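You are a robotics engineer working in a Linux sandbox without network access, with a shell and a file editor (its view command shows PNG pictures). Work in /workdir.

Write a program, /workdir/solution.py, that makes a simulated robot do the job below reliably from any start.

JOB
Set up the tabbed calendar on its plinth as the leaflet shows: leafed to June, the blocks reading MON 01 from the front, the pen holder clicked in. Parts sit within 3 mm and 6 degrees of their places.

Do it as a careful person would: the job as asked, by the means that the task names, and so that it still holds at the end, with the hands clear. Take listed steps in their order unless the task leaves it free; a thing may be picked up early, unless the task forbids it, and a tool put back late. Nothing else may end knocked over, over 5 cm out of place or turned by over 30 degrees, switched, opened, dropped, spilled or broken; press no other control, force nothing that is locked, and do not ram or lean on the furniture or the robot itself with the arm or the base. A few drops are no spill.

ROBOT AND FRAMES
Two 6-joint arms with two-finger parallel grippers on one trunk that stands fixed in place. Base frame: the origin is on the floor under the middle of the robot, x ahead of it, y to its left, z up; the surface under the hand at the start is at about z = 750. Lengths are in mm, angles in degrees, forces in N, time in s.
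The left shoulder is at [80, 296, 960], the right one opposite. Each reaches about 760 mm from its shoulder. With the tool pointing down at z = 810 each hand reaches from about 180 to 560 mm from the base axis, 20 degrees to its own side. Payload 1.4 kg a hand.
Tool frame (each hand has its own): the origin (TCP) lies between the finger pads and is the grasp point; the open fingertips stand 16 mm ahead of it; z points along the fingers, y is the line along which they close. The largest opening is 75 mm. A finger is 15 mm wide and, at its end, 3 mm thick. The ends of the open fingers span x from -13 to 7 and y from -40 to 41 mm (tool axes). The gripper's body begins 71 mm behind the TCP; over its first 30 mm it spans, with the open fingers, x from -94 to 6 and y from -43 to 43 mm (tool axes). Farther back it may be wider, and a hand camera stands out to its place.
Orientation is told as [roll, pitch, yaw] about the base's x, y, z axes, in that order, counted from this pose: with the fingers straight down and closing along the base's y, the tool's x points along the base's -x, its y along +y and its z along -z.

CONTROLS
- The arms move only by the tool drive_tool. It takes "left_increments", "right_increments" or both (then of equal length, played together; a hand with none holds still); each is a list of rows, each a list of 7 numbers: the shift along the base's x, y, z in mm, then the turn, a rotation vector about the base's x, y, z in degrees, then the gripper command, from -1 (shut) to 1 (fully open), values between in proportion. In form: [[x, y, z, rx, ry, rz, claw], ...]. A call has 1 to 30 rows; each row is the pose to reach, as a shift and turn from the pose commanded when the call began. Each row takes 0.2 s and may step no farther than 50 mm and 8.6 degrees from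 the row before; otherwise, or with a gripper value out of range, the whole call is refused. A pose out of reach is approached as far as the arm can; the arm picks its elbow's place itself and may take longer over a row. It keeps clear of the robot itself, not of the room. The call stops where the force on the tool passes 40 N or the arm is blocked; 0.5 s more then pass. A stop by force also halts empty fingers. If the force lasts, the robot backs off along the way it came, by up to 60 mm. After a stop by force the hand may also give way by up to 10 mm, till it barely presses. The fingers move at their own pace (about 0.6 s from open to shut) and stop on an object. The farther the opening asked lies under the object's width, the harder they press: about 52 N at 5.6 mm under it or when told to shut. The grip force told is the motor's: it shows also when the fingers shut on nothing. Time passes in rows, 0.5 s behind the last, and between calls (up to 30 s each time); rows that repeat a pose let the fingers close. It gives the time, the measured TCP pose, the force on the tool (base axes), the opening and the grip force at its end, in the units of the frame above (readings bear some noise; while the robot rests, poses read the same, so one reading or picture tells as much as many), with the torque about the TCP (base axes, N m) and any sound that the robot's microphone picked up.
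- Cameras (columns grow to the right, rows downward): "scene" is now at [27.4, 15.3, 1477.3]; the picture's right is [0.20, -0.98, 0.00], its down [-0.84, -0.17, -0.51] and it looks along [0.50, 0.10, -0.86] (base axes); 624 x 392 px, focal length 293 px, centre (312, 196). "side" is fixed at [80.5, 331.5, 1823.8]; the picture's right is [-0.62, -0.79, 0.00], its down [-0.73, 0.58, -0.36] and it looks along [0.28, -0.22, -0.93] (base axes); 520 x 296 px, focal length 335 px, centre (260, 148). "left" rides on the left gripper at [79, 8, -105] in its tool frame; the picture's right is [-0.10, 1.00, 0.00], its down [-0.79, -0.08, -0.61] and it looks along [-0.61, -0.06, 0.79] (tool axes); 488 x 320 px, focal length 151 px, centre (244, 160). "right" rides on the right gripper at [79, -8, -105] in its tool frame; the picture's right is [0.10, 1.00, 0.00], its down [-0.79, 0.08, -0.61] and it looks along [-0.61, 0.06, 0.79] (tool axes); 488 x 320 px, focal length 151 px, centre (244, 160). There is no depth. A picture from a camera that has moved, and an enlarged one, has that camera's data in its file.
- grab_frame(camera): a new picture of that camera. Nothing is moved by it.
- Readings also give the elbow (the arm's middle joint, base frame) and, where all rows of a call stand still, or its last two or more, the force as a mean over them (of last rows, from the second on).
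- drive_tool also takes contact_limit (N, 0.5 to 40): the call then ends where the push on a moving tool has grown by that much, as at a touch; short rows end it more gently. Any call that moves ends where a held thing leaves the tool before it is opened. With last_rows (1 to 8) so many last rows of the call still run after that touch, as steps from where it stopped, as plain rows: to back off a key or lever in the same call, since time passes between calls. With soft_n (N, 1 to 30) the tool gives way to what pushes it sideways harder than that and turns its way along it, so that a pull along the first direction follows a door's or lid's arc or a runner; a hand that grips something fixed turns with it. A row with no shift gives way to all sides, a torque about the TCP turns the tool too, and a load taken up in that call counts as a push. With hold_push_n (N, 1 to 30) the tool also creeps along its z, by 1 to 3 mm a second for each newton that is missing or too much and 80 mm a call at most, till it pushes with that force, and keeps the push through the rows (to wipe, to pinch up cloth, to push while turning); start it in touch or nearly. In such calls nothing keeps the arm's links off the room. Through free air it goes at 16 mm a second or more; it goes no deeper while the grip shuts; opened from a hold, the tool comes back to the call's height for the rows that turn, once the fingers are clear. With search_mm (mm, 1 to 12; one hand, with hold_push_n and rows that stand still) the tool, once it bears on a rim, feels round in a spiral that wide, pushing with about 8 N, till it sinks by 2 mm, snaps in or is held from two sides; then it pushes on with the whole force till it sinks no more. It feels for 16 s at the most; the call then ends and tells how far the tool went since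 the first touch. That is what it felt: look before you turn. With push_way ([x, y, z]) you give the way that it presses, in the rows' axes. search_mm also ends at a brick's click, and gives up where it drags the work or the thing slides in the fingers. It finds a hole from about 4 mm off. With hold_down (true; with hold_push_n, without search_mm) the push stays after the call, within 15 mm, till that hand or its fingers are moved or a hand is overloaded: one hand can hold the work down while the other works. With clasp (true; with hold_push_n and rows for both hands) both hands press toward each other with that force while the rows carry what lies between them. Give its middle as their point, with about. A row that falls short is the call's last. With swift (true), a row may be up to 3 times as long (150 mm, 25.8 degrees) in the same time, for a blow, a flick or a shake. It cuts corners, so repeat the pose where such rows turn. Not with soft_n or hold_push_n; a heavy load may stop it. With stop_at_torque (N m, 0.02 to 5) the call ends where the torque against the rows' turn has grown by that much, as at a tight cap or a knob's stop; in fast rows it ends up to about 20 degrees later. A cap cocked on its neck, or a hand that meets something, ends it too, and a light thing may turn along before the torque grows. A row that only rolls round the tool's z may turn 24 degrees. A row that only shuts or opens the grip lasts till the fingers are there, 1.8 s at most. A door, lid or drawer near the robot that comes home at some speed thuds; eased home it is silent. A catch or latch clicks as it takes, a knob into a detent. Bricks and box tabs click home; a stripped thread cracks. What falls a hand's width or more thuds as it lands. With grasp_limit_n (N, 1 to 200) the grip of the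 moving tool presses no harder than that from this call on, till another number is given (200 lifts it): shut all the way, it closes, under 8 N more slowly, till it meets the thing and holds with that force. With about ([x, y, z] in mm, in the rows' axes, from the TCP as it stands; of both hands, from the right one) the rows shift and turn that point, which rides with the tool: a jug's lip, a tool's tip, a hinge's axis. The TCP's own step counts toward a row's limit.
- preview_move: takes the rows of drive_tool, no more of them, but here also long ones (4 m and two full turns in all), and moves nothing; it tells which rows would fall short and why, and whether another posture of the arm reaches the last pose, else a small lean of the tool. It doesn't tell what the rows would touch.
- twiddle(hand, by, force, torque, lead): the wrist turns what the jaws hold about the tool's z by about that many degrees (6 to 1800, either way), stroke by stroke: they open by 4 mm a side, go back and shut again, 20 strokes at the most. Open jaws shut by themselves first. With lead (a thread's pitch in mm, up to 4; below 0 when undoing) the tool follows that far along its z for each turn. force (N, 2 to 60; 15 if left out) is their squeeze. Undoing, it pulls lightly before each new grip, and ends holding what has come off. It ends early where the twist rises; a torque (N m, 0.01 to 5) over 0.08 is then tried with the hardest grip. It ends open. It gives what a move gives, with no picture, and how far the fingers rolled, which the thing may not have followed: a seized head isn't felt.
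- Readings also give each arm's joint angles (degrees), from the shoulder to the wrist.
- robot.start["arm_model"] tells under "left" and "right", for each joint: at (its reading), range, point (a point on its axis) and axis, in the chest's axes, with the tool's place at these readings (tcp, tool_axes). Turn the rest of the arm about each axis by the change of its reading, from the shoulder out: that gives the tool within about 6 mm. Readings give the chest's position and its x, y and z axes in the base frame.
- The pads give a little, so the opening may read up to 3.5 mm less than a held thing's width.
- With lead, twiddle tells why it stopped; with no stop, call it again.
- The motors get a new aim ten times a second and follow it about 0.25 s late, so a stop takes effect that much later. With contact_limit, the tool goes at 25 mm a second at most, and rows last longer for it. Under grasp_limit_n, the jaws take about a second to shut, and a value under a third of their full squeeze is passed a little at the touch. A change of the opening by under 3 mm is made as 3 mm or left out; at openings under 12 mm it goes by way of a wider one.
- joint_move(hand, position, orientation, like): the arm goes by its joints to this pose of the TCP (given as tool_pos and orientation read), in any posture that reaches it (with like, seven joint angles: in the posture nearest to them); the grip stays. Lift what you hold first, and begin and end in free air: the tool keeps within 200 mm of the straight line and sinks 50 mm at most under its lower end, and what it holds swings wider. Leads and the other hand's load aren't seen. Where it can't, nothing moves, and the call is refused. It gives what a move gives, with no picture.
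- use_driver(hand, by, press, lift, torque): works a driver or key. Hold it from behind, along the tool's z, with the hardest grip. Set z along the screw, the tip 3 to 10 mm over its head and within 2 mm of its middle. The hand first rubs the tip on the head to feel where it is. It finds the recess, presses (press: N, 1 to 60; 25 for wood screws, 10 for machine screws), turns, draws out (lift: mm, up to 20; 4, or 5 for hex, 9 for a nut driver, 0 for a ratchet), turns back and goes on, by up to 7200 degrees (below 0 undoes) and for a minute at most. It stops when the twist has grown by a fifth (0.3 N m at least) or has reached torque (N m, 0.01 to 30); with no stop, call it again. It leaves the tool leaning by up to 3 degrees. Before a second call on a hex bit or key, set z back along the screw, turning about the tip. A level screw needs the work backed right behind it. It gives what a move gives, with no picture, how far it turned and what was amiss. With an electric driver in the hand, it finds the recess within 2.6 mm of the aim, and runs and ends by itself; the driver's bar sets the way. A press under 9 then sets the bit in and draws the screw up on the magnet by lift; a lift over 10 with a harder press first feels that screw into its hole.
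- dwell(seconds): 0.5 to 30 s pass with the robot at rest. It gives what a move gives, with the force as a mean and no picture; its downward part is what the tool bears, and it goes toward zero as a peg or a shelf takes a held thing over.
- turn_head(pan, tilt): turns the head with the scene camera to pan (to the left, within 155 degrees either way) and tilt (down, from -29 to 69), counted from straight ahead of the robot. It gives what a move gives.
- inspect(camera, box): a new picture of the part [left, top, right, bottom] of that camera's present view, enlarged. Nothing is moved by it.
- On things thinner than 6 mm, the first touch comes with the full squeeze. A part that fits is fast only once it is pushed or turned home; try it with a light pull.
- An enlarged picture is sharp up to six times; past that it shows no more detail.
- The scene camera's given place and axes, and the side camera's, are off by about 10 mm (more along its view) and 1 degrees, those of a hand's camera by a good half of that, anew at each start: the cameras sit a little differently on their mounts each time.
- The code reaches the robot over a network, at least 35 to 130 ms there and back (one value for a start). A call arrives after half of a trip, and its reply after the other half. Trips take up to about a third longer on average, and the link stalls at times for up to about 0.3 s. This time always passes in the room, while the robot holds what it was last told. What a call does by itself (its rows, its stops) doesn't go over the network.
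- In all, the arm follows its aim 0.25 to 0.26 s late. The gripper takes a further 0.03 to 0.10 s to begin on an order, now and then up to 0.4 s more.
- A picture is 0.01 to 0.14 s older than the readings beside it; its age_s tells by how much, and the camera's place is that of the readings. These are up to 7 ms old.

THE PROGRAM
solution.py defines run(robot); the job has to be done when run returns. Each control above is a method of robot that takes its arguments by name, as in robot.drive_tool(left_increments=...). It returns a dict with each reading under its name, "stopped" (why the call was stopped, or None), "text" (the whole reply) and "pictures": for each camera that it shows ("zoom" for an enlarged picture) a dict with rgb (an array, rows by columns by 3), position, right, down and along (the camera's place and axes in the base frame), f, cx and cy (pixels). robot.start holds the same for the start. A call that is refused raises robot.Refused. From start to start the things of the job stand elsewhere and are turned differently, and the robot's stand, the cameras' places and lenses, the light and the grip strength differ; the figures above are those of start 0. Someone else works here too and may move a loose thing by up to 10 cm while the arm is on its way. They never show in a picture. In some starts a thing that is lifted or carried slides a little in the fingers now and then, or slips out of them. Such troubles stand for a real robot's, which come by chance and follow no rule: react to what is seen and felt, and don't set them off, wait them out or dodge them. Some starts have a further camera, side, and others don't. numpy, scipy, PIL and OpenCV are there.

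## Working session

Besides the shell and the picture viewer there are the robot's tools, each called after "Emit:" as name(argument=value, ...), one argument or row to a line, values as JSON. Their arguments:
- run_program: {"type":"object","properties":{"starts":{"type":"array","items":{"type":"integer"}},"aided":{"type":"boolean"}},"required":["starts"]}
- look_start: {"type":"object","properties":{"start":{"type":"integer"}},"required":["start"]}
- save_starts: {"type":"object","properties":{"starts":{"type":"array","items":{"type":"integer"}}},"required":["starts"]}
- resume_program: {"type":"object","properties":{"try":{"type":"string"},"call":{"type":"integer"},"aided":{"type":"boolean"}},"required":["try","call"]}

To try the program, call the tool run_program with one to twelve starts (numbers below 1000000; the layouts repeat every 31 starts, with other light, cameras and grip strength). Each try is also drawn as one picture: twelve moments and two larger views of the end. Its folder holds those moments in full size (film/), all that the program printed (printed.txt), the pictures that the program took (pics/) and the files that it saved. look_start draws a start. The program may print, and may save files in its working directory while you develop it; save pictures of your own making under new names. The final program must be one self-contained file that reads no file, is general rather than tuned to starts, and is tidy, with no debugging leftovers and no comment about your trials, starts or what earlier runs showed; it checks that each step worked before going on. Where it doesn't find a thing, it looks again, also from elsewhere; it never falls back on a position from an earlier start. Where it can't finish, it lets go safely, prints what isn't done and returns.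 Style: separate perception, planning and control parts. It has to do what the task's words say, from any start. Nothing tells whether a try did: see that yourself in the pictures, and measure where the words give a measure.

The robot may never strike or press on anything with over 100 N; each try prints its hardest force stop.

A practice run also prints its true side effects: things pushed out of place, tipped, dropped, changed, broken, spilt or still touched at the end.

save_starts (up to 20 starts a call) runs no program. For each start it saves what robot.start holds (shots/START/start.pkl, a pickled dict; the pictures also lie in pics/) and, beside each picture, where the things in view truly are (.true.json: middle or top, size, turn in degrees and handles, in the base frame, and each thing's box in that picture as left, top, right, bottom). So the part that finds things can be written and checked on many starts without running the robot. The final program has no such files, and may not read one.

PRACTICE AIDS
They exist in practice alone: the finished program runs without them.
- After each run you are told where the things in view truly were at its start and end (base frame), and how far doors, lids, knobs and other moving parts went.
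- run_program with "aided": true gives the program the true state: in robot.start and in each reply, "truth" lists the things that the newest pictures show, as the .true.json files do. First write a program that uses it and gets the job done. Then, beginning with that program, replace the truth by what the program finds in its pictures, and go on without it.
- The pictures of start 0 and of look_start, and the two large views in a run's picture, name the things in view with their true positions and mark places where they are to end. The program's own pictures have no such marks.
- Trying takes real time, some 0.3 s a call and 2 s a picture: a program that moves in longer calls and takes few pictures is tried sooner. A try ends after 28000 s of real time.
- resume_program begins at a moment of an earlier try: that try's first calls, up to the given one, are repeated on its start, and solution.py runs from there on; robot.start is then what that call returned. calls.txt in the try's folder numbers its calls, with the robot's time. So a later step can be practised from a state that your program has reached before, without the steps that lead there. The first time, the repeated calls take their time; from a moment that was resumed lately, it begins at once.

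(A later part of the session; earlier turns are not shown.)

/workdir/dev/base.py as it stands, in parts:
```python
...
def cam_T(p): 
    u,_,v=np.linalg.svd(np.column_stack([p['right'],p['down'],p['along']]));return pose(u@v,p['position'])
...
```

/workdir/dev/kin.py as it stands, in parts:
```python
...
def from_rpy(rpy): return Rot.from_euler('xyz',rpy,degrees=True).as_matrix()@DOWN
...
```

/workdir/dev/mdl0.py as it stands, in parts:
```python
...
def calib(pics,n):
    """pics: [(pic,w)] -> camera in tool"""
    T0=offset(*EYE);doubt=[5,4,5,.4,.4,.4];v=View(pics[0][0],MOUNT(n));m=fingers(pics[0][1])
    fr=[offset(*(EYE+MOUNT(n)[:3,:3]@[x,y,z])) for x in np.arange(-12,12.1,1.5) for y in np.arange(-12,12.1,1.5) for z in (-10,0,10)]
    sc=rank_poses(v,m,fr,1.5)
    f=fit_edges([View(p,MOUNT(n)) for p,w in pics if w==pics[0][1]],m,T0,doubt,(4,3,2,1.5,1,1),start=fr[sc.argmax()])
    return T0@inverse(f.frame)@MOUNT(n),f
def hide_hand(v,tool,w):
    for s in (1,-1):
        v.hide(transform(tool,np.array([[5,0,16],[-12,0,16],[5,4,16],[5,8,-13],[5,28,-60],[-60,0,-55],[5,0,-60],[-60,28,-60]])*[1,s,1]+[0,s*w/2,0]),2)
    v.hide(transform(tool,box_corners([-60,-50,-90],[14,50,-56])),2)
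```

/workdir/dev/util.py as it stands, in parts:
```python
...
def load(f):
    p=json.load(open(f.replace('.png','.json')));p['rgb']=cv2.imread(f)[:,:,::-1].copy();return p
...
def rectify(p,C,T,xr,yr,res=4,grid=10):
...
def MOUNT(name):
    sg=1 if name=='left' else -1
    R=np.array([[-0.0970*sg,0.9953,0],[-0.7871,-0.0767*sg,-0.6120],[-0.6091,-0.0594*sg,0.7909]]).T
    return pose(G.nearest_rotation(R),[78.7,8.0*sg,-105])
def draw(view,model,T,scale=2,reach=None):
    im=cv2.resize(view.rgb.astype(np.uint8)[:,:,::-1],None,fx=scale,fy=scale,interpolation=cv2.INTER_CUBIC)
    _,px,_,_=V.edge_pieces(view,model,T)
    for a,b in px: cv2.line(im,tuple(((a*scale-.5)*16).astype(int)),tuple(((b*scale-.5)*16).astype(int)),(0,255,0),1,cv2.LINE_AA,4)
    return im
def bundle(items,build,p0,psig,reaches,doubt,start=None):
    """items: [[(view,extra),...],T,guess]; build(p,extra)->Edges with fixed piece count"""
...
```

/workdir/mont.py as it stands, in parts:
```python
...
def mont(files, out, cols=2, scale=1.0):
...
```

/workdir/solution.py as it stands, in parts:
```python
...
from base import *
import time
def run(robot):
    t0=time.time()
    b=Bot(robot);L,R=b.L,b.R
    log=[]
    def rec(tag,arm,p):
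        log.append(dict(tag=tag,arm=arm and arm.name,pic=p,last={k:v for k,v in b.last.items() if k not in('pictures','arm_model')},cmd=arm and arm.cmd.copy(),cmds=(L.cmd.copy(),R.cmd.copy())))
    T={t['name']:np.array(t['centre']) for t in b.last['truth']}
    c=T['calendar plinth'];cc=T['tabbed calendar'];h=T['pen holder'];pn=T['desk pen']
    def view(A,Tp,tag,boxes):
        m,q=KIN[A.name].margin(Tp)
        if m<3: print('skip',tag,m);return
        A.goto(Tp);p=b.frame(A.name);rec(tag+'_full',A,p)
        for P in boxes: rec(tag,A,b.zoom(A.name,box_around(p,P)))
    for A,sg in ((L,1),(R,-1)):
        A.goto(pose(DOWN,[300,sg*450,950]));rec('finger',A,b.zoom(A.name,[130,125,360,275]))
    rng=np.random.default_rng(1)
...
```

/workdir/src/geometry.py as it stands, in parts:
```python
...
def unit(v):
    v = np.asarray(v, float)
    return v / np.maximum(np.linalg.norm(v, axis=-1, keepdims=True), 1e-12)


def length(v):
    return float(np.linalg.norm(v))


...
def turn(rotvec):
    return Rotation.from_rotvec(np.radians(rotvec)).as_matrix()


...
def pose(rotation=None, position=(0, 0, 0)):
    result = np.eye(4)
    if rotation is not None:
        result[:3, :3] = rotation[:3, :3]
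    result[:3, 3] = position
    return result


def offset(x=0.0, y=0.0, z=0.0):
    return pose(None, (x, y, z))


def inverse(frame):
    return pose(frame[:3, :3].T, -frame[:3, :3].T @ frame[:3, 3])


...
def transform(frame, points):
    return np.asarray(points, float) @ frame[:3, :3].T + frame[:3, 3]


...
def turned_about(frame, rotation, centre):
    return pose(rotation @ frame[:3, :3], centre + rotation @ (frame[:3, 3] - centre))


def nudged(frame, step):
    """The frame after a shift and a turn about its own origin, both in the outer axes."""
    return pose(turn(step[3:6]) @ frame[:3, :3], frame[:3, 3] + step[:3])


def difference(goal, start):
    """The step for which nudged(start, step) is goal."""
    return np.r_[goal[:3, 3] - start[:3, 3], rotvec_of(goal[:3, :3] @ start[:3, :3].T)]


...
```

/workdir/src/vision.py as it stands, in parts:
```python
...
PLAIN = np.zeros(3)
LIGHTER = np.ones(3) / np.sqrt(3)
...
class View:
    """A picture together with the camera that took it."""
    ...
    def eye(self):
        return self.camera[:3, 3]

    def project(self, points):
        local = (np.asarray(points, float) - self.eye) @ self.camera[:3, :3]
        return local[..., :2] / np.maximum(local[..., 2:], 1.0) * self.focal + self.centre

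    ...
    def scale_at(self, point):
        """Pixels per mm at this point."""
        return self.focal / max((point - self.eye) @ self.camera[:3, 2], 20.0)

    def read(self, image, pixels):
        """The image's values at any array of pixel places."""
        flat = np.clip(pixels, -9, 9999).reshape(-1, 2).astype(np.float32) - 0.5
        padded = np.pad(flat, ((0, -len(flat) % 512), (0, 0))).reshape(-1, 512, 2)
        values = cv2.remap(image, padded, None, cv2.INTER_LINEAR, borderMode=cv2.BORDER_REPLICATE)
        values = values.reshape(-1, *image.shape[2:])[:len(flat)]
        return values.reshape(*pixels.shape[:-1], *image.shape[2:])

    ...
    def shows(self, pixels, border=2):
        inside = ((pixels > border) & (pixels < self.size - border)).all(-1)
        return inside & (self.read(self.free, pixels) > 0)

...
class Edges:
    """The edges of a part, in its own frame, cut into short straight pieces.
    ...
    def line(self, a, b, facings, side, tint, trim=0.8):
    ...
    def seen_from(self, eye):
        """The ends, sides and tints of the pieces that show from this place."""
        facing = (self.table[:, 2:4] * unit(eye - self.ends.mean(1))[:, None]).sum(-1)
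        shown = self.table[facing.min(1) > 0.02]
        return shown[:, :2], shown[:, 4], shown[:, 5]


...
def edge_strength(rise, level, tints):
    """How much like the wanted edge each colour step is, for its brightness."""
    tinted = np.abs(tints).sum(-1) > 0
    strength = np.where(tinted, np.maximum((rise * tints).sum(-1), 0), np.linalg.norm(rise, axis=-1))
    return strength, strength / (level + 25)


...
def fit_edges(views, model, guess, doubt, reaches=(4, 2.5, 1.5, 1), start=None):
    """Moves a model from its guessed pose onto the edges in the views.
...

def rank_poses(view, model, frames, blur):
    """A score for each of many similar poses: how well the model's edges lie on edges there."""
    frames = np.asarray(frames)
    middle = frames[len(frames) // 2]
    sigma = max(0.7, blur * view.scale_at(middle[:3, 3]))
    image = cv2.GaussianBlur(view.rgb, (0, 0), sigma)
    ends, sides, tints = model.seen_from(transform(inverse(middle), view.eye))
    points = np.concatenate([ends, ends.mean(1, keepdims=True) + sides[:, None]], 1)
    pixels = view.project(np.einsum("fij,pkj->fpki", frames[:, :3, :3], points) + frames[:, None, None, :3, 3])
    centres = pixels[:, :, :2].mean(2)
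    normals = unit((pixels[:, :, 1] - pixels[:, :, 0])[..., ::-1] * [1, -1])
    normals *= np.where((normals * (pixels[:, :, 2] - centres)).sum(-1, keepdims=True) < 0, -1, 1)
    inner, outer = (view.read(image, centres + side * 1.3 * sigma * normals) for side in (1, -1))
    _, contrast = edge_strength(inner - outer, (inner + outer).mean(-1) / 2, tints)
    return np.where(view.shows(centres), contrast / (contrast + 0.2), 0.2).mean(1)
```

View /tmp/a.png

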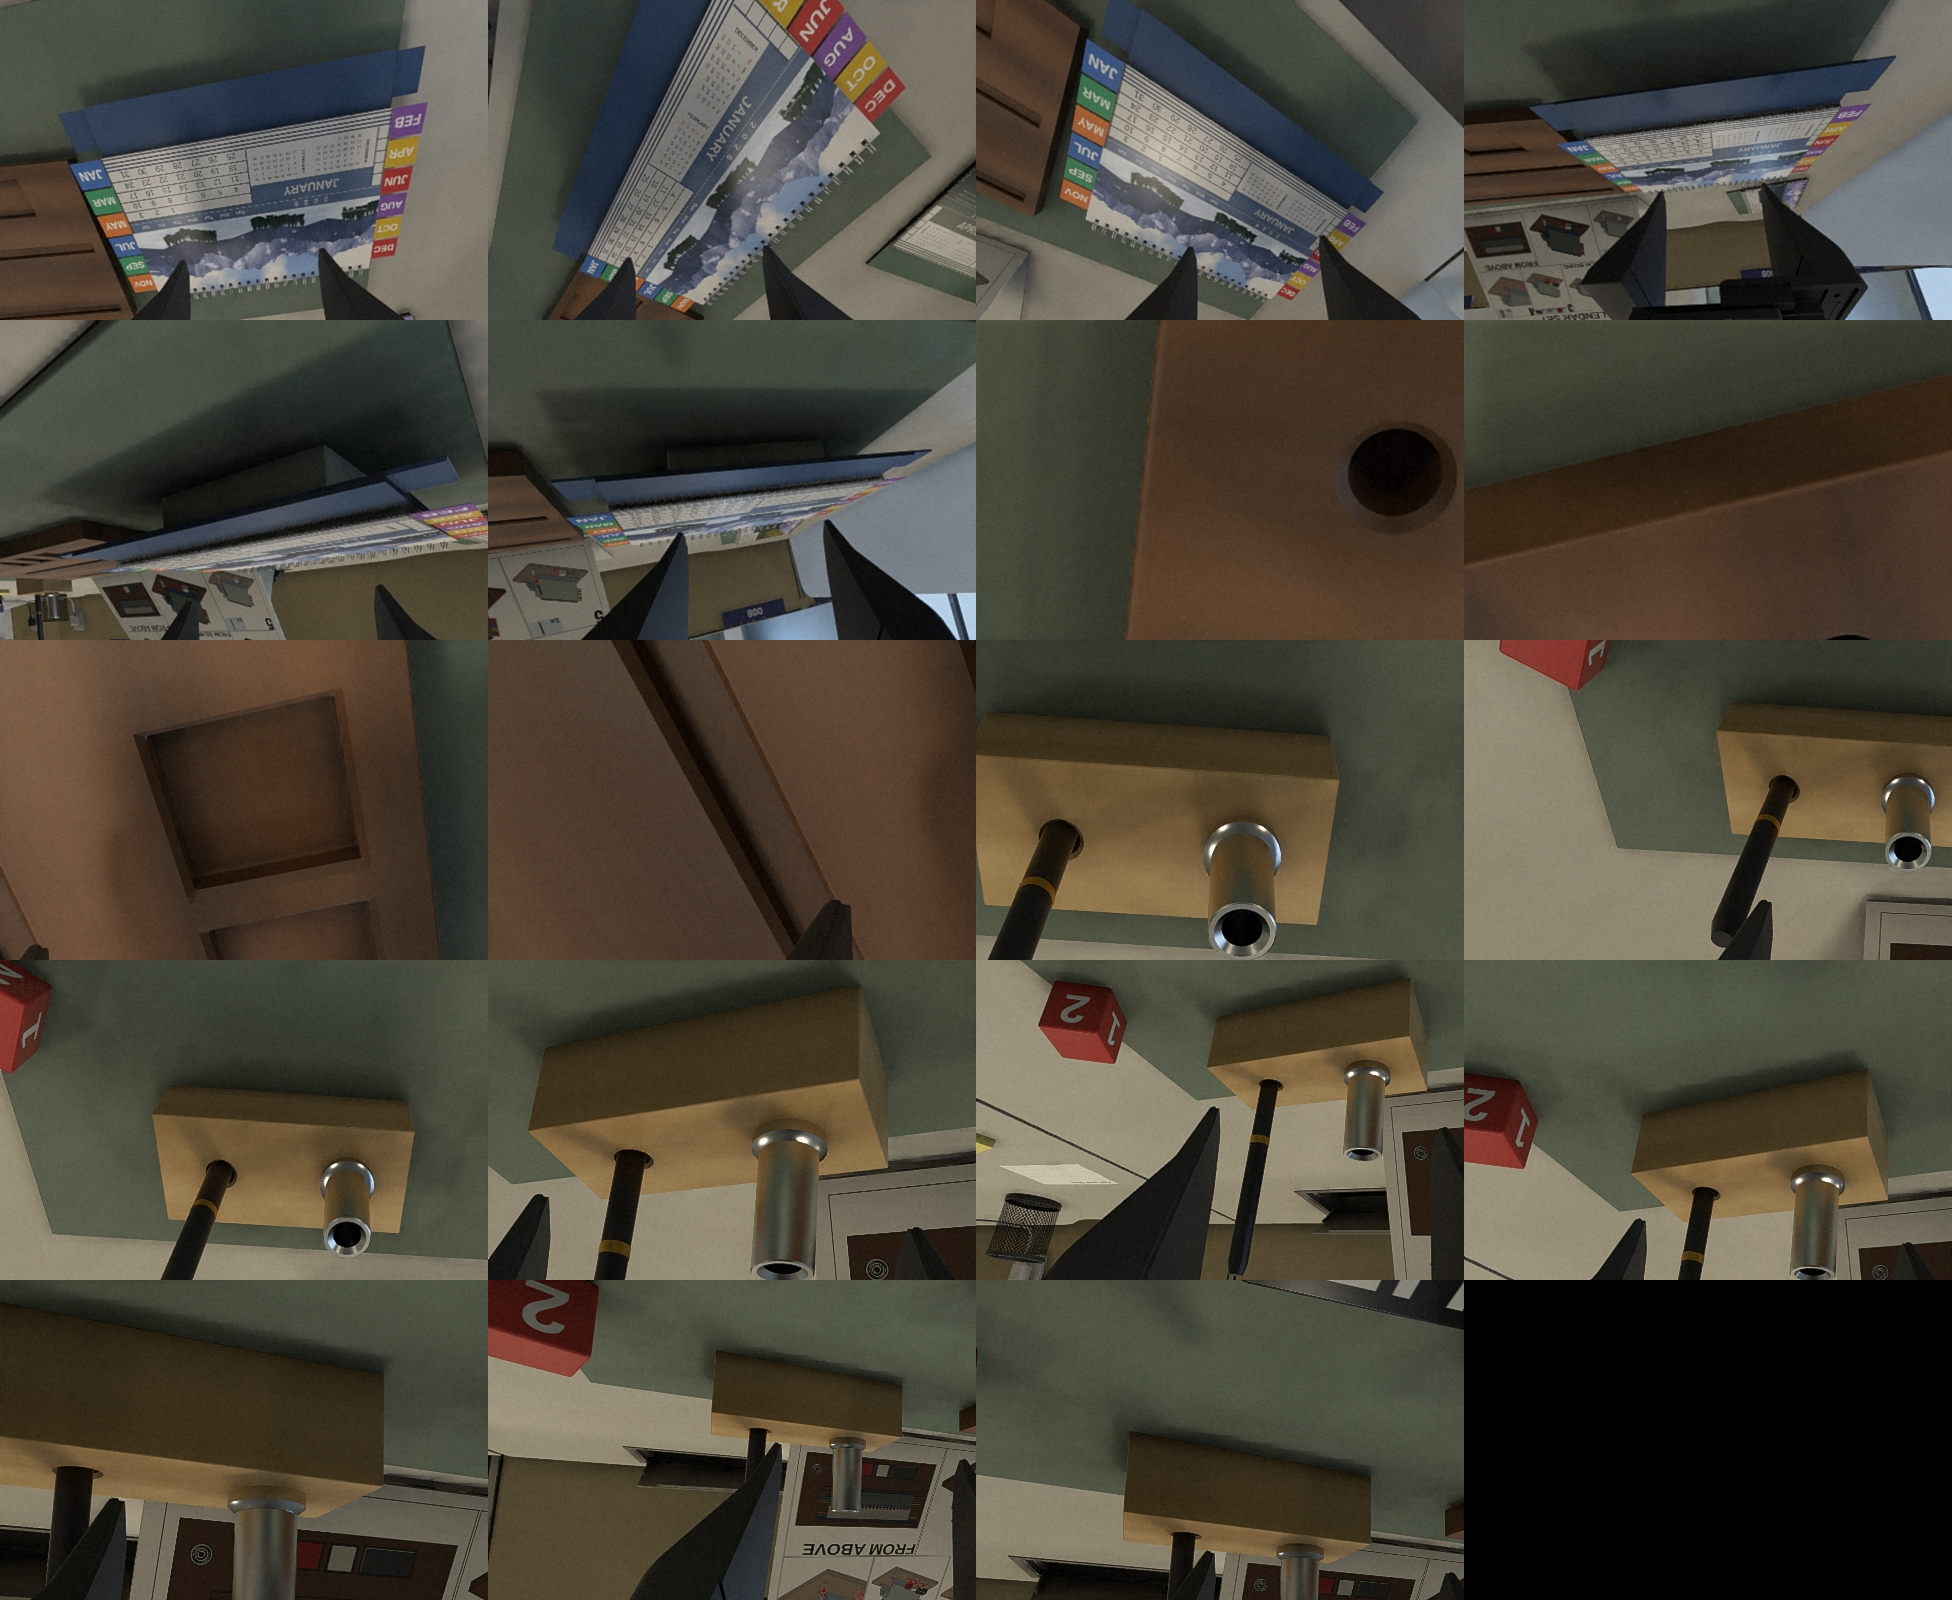

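```bash
cd /workdir; cat > /tmp/c.py <<'E'
from mdl0 import *
np.set_printoptions(precision=2)
BLUE=unit([-1,-0.2,1])
names='foot zf ear eartop footb zb lw top bot ztop zbot tx t0 pitch gap dz'.split()
def build(p,e):
    foot,zf,ear,eartop,footb,zb,lw,top,bot,ztop,zbot,tx,t0,pitch,gap,dz=p
    m=Edges(1000)
    def L(a,b,n,side,tint,fac=(Z,Z)):
        m.piece=length(np.subtract(b,a))/n;m.line(a,b,fac,side,tint)
    L([-109,foot,zf],[109,foot,zf],12,Y,PLAIN,(Z,Y))
    L([-109,foot,zf],[109,foot,zf],12,Y,LIGHTER,(Z,-Y))
    L([-lw,top,ztop],[lw,top,ztop],12,-Y,LIGHTER)
    L([-lw,bot,zbot],[lw,bot,zbot],12,Y,LIGHTER,(Z,Y))
    for s in (1,-1):
        L([s*ear,footb,zb],[s*ear,eartop,zb],2,-s*X,BLUE,(Z,-s*X))
        L([s*ear,eartop,zb],[s*112,eartop,zb],2,-Y,BLUE,(Z,-Y))
        L([s*ear,footb,zb],[s*112,footb,zb],2,Y,BLUE,(Z,Y))
        for k in range(6):
            y0=t0+k*pitch;y1=y0+pitch-gap
            z=lambda y:ztop+(zbot-ztop-dz*(2*k+(s<0)))*(y-top)/(bot-top)
            L([s*tx,y0,z(y0)],[s*tx,y1,z(y1)],2,-s*X,PLAIN)
            L([s*tx,y0,z(y0)],[s*lw,y0,z(y0)],1,Y,PLAIN)
            L([s*tx,y1,z(y1)],[s*lw,y1,z(y1)],1,-Y,PLAIN)
            if k or s<0: L([s*lw,y0,z(y0)],[s*lw,y1,z(y1)],1,-s*X,PLAIN)
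    return m
p0=np.array([-173,-1.5,129,-147,-174,-4.5,105,0,-140,1,5,129,-138.5,21,1.5,0.35])
items=[]
for run,s in ((9,0),(9,4),(9,15),(11,1),(11,6)):
    log=pickle.load(open(f'/workdir/runs/{run:03d}_start{s}/log.pkl','rb'))
    t=[t for t in log[0]['last']['truth'] if t['name']=='tabbed calendar'][0] if run==9 else [t for t in json.load(open(f'/workdir/shots/{s}/pics/000_scene.true.json'))['things'] if t['name']=='tabbed calendar'][0]
    P=pose(rz(t['yaw']),t['centre'])@offset(0,81,0.7)
    for e in log:
        n=e['arm']
        if e['tag']=='finger' and n=='left' and run==11: cam,f=calib([(e['pic'],75)],n)
        if e['tag']!='cal': continue
        if n is None: v=View(e['pic'],cam_T(e['pic']))
        else:
            tool=pose(from_rpy(e['last']['left_orientation']),e['last']['left_tool_pos']);v=View(e['pic'],tool@cam);hide_hand(v,tool,75)
        m=build(p0,0);best=None;st=1 if n else 0.3
        fr=[turned_about(P,turn(v.camera[:3,:3]@[a*st,b*st,c*st]),v.eye) for a in np.arange(-8,8.1,1) for b in np.arange(-8,8.1,1) for c in (-4,-2,0,2,4)]
        sc=rank_poses(v,m,fr,2.5)
        for k in np.argsort(-sc)[:8]:
            f=fit_edges([v],m,P,[20,20,20,4,4,4],(6,4,3,2,1.5,1),start=fr[k])
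            if best is None or f.count>best.count: best=f
        print(s,n,round(best.support,2),best.count,difference(best.frame,P))
        if best.support>0.15: items.append([[(v,0)],best.frame,P])
psig=np.array([3,1,3,3,3,1,3,.01,3,.01,2,3,3,1,1,.2])
p,sd=bundle(items,build,p0,psig,[6,5,4,4,3,3,2,2,1.5,1.5,1,1,1,1],[20,20,20,4,4,4])
print([(n,round(a,2),round(b,2)) for n,a,b in zip(names,p.tolist(),sd.tolist())])
mont([draw(items[k][0][0][0],build(p,0),items[k][1],1.5) for k in (0,3,4,6)],'/tmp/a.png',2,1)
E
time ./py /tmp/c.py
```

```text
0 None 0.72 63 [ 9.81 -8.48 -5.59  1.61  2.34  1.24]
4 None 0.7 61 [  1.69 -12.45  -1.25   0.2    1.05  -0.2 ]
15 None 0.71 63 [14.62 -5.19 10.94  0.34  0.57 -0.1 ]
1 left 0.62 53 [ 9.36  5.89 13.29 -5.79 -4.6   2.21]
1 left 0.65 38 [10.8   0.83  6.68 -2.21 -3.49  1.33]
1 left 0.54 42 [11.08  7.36 16.65 -1.99 -5.75  2.14]
1 left 0.67 58 [10.03 -2.82 20.84 -2.03 -3.73 -0.34]
1 left 0.67 60 [ 6.47 -1.74 21.02  0.29 -2.88  1.58]
1 left 0.63 56 [ 12.27 -17.54  18.77  -2.86  -2.96  -0.29]
6 left 0.62 54 [ 2.    6.56 -1.39  1.92  0.63 -1.31]
6 left 0.71 43 [ 3.7  -6.57 -1.49  1.31  1.6  -1.32]
6 left 0.69 43 [-1.17 -2.81 -3.58  2.02  1.72 -1.2 ]
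6 left 0.62 56 [ 1.9  -0.59  2.52 -1.74  0.07 -3.64]
6 left 0.55 49 [ 0.94  7.93 -6.    2.    1.07  0.09]
6 left 0.64 57 [-3.48 -0.07  0.33  1.47  1.95 -0.33]
median resid 0.221
[('foot', -173.25, 1.09), ('zf', -1.99, 0.69), ('ear', 125.5, 0.81), ('eartop', -146.06, 0.92), ('footb', -172.08, 1.09), ('zb', -3.8, 0.59), ('lw', 105.46, 0.67), ('top', 0.0, 0.01), ('bot', -140.01, 3.0), ('ztop', 1.0, 0.01), ('zbot', 4.72, 0.56), ('tx', 129.57, 0.82), ('t0', -140.21, 0.89), ('pitch', 21.75, 0.14), ('gap', 1.72, 0.08), ('dz', 0.36, 0.03)]
real	0m5.577s
user	0m5.502s
sys	0m0.356s
```

View /tmp/a.png

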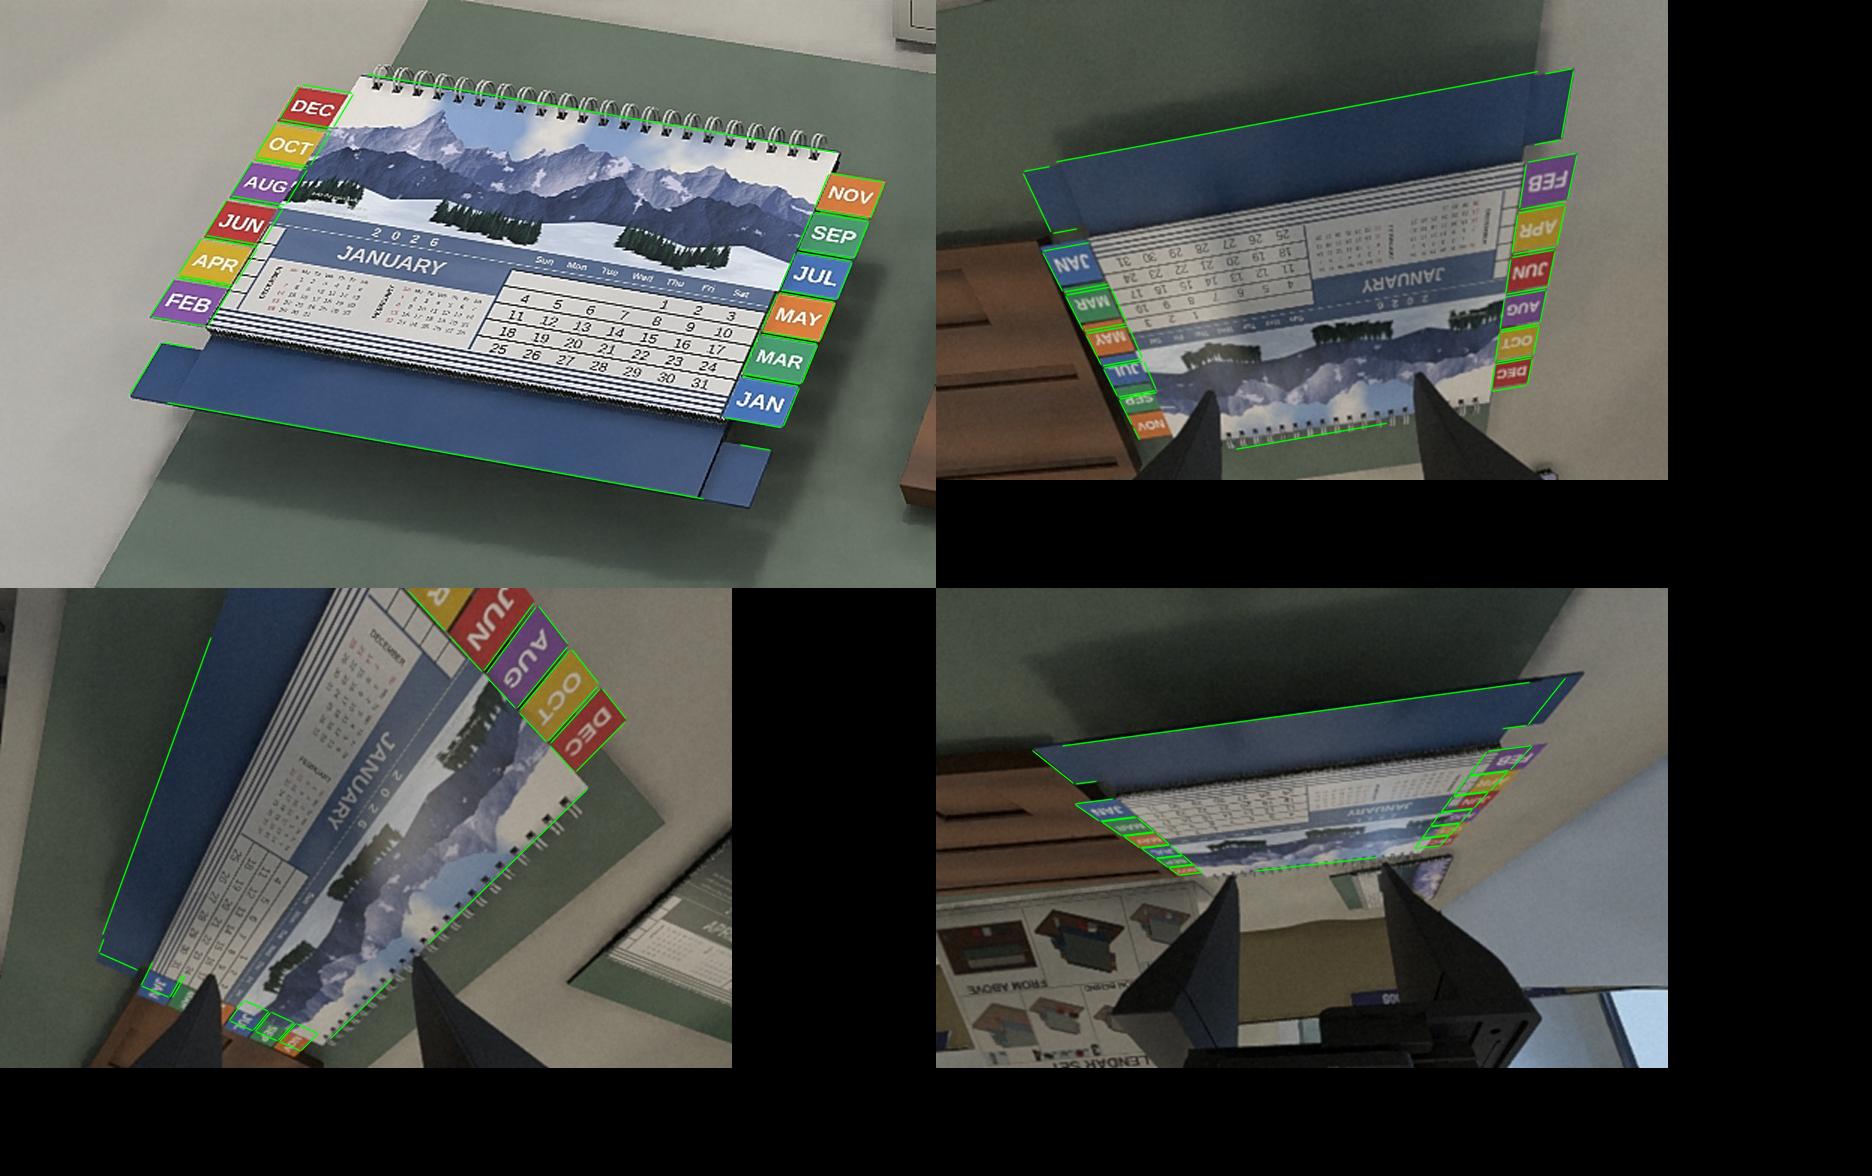

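```bash
cd /workdir; python3 - <<'E'
s=open('src/vision.py').read()
i=s.index('def rank_poses')
s=s[:i]+'''def rank_poses(view, model, frames, blur):
    """A score for each of many similar poses: how well the model's edges lie on edges there."""
    frames = np.asarray(frames)
    ends, sides, tints = model.seen_from(transform(inverse(frames[0]), view.eye))
    if not len(ends):
        return np.zeros(len(frames))
    sigma = float(np.clip(blur * view.scale_at(transform(frames[0], ends.mean((0, 1)))), 0.7, 25))
    image = cv2.GaussianBlur(view.rgb, (0, 0), sigma)
    middles = ends.mean(1)
    points = np.concatenate([middles, middles + unit(ends[:, 1] - ends[:, 0]), middles + sides])
    pixels = view.project(points @ frames[:, :3, :3].transpose(0, 2, 1) + frames[:, None, :3, 3])
    centres, ahead, aside = np.split(pixels, 3, axis=1)
    normals = unit((ahead - centres)[..., ::-1] * [1, -1])
    normals *= np.sign((normals * (aside - centres)).sum(-1, keepdims=True))
    inner, outer = (view.read(image, centres + side * 1.3 * sigma * normals) for side in (1, -1))
    _, contrast = edge_strength(inner - outer, (inner + outer).mean(-1) / 2, tints)
    return np.where(view.shows(centres), contrast / (contrast + 0.2), 0.15).mean(1)


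def search_pose(view, model, guess, doubt, size, seed):
    """Narrows a cloud of poses round the guess down on those that suit the picture best."""
    chance = np.random.default_rng(seed)
    doubt = np.asarray(doubt, float)
    mean, spread = np.zeros(6), np.eye(6)
    lever = np.repeat([1.0, np.radians(size)], 3) * doubt
    for _ in range(8):
        draws = chance.multivariate_normal(mean, spread, 300)
        draws[0] = mean
        frames = np.tile(guess, (len(draws), 1, 1))
        frames[:, :3, :3] = turn(draws[:, 3:] * doubt[3:]) @ guess[:3, :3]
        frames[:, :3, 3] += draws[:, :3] * doubt[:3]
        across = np.linalg.eigvalsh(spread * np.outer(lever, lever))[-2]
        blur = np.clip(0.4 * np.sqrt(across), 0.02 * size, 0.08 * size + 1)
        scores = rank_poses(view, model, frames, blur) - 0.001 * (draws ** 2).sum(1)
        best = draws[np.argsort(-scores)[:20]]
        mean, spread = best[:10].mean(0), 0.85 * np.cov(best.T) + 0.15 * spread
    return nudged(guess, mean * doubt)


def locate(view, model, guess, doubt, enough=0.7):
    """The model's pose in one picture; searches widely if the nearest fit is not good enough."""
    size = length(model.ends.std((0, 1)))
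    best = fit_edges([view], model, guess, doubt)
    for seed in range(4):
        if best.support >= enough + 0.1 * (seed == 0):
            break
        start = search_pose(view, model, guess, doubt, size, seed)
        fit = fit_edges([view], model, guess, doubt, start=start)
        best = max(best, fit, key=lambda each: each.count * each.support)
    return best
'''
open('src/vision.py','w').write(s)
s=open('/tmp/c.py').read()
s=s.replace("            L([s*tx,y0,z(y0)],[s*tx,y1,z(y1)],2,-s*X,PLAIN)","            c=TAB[(2*k+(s<0))%6]\n            L([s*tx,y0,z(y0)],[s*tx,y1,z(y1)],2,-s*X,c)")
s=s.replace("1,Y,PLAIN)","1,Y,c)").replace("1,-Y,PLAIN)","1,-Y,c)").replace("if k or s<0: L([s*lw,y0,z(y0)],[s*lw,y1,z(y1)],1,-s*X,PLAIN)","L([s*lw,y0,z(y0)],[s*lw,y1,z(y1)],1,s*X,c)")
s=s.replace("names=","TAB=np.array([[48,98,175],[118,68,160],[52,142,92],[205,168,42],[215,105,52],[178,48,55.]]);TAB=unit(TAB-TAB.mean(1,keepdims=True))\nnames=")
i=s.index("        m=build(p0,0);best=None");j=s.index("        print(s,n")
s=s[:i]+"        m=build(p0,0);t0=time.time();best=locate(v,m,P,[12,12,12,3,3,3]);print(round(time.time()-t0,2),end=' ')\n"+s[j:]
s=s.replace("p0=np.array([-173,-1.5,129,-147,-174,-4.5,105,0,-140,1,5,129,-138.5,21,1.5,0.35])","import time\np0=np.array([-173,-2,125,-146,-172,-4,105,0,-140,1,4.7,129,-140,21.7,1.7,0.36])")
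s=s.replace("[6,5,4,4,3,3,2,2,1.5,1.5,1,1,1,1]","[3,3,2,2,1.5,1.5,1,1,1,1]").replace("(0,3,4,6)","(3,4,6,7,8,13)").replace("items[k][1],1.5)","items[k][1],1.3)").replace("'/tmp/a.png',2,1","'/tmp/a.png',3,1")
s=s.replace("psig=np.array([3,1,3,3,3,1,3,.01,","psig=np.array([3,1,3,3,3,1,.01,.01,")
open('/tmp/c.py','w').write(s)
E
time ./py /tmp/c.py
```

```text
0.15 0 None 0.77 69 [ 8.96 -9.17 -4.92  1.44  2.8   1.31]
0.58 4 None 0.69 62 [ 5.64  1.49 -7.28 -0.56  0.22 -0.56]
0.45 15 None 0.69 62 [ 5.1  -7.37 23.3   1.57  3.16  0.71]
0.35 1 left 0.47 41 [ 7.29  4.17 11.47 -4.44 -2.61  1.91]
0.36 1 left 0.57 33 [11.7   2.11  6.8  -4.58 -1.13  1.72]
0.09 1 left 0.72 46 [12.17  1.97  6.24 -1.76 -2.47  2.13]
0.39 1 left 0.6 52 [ 4.17  1.11 21.58 -2.6  -1.77 -0.86]
0.11 1 left 0.76 59 [-4.16 21.57 21.87  0.03 -2.11  0.46]
0.21 1 left 0.7 61 [ 0.34 -9.63 19.97 -3.06 -1.85 -0.7 ]
0.36 6 left 0.65 46 [ 2.12 -2.81 -2.37  1.2   1.62 -1.31]
0.38 6 left 0.57 32 [ 4.41  3.24  3.67 -0.8   1.   -0.92]
0.1 6 left 0.73 45 [-0.24 -3.12 -5.12  1.53  1.91 -1.31]
0.43 6 left 0.67 61 [ 2.32 -4.85 -4.43  1.59  2.22 -0.9 ]
0.12 6 left 0.73 65 [-2.99  4.76 -8.09  1.6   2.35 -1.04]
0.12 6 left 0.74 68 [-2.45 -0.82 -0.84  1.68  2.34 -0.14]
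median resid 0.175
[('foot', -165.12, 0.17), ('zf', -1.72, 0.67), ('ear', 123.77, 0.13), ('eartop', -139.15, 0.17), ('footb', -163.9, 0.2), ('zb', -3.55, 0.57), ('lw', 105.0, 0.01), ('top', -0.0, 0.01), ('bot', -139.97, 3.0), ('ztop', 1.0, 0.01), ('zbot', 4.57, 0.57), ('tx', 128.09, 0.06), ('t0', -133.4, 0.18), ('pitch', 20.64, 0.03), ('gap', 1.29, 0.08), ('dz', 0.41, 0.03)]
real	0m5.803s
user	0m5.582s
sys	0m0.438s
```

View /tmp/a.png

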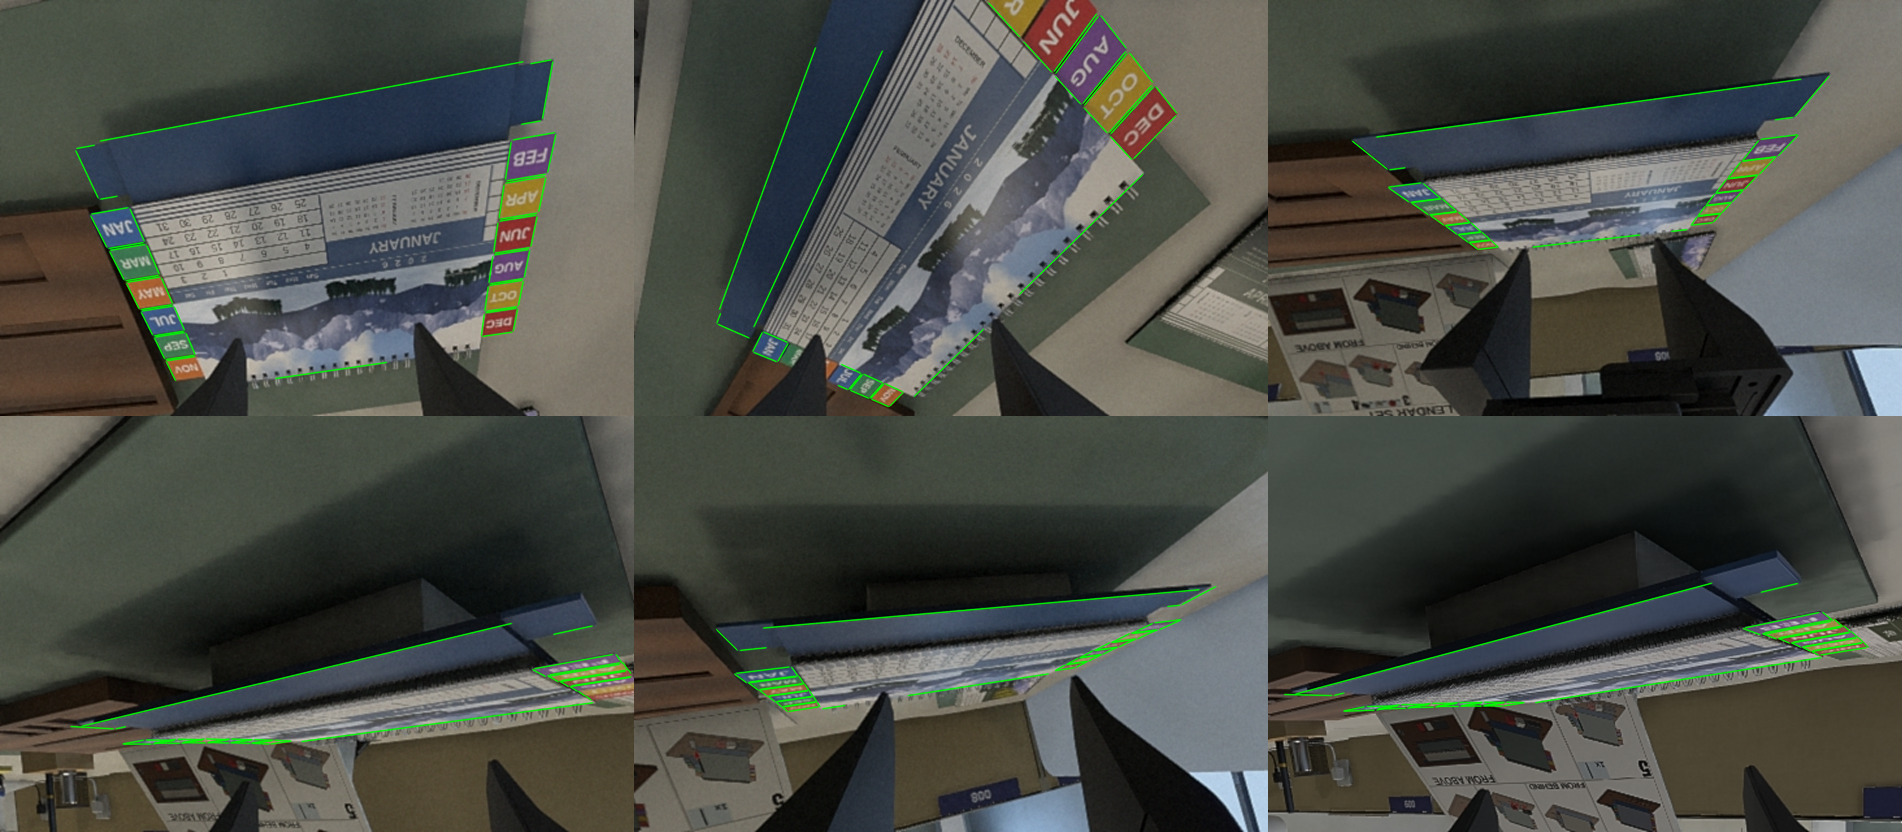

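```bash
cd /workdir; cat >> /tmp/c.py <<'E'
v=items[0][0][0][0];T=items[0][1]
pp=dict(rgb=v.rgb.astype(np.uint8),f=v.focal,cx=v.centre[0],cy=v.centre[1])
a=rectify(pp,v.camera,T@offset(0,0,-1.7),(-135,135),(-175,20),res=4)
v=items[11][0][0][0];T=items[11][1]
pp=dict(rgb=v.rgb.astype(np.uint8),f=v.focal,cx=v.centre[0],cy=v.centre[1])
b=rectify(pp,v.camera,T@offset(0,0,1),(-135,135),(-175,20),res=4)
p2=pic(4,9);tool=cam_T(p2)@inverse(MOUNT('right'))
mont([a,b],'/tmp/a.png',2,0.9)
E
./py /tmp/c.py | tail -1
```

```text
[('foot', -165.12, 0.17), ('zf', -1.72, 0.67), ('ear', 123.77, 0.13), ('eartop', -139.15, 0.17), ('footb', -163.9, 0.2), ('zb', -3.55, 0.57), ('lw', 105.0, 0.01), ('top', -0.0, 0.01), ('bot', -139.97, 3.0), ('ztop', 1.0, 0.01), ('zbot', 4.57, 0.57), ('tx', 128.09, 0.06), ('t0', -133.4, 0.18), ('pitch', 20.64, 0.03), ('gap', 1.29, 0.08), ('dz', 0.41, 0.03)]
```

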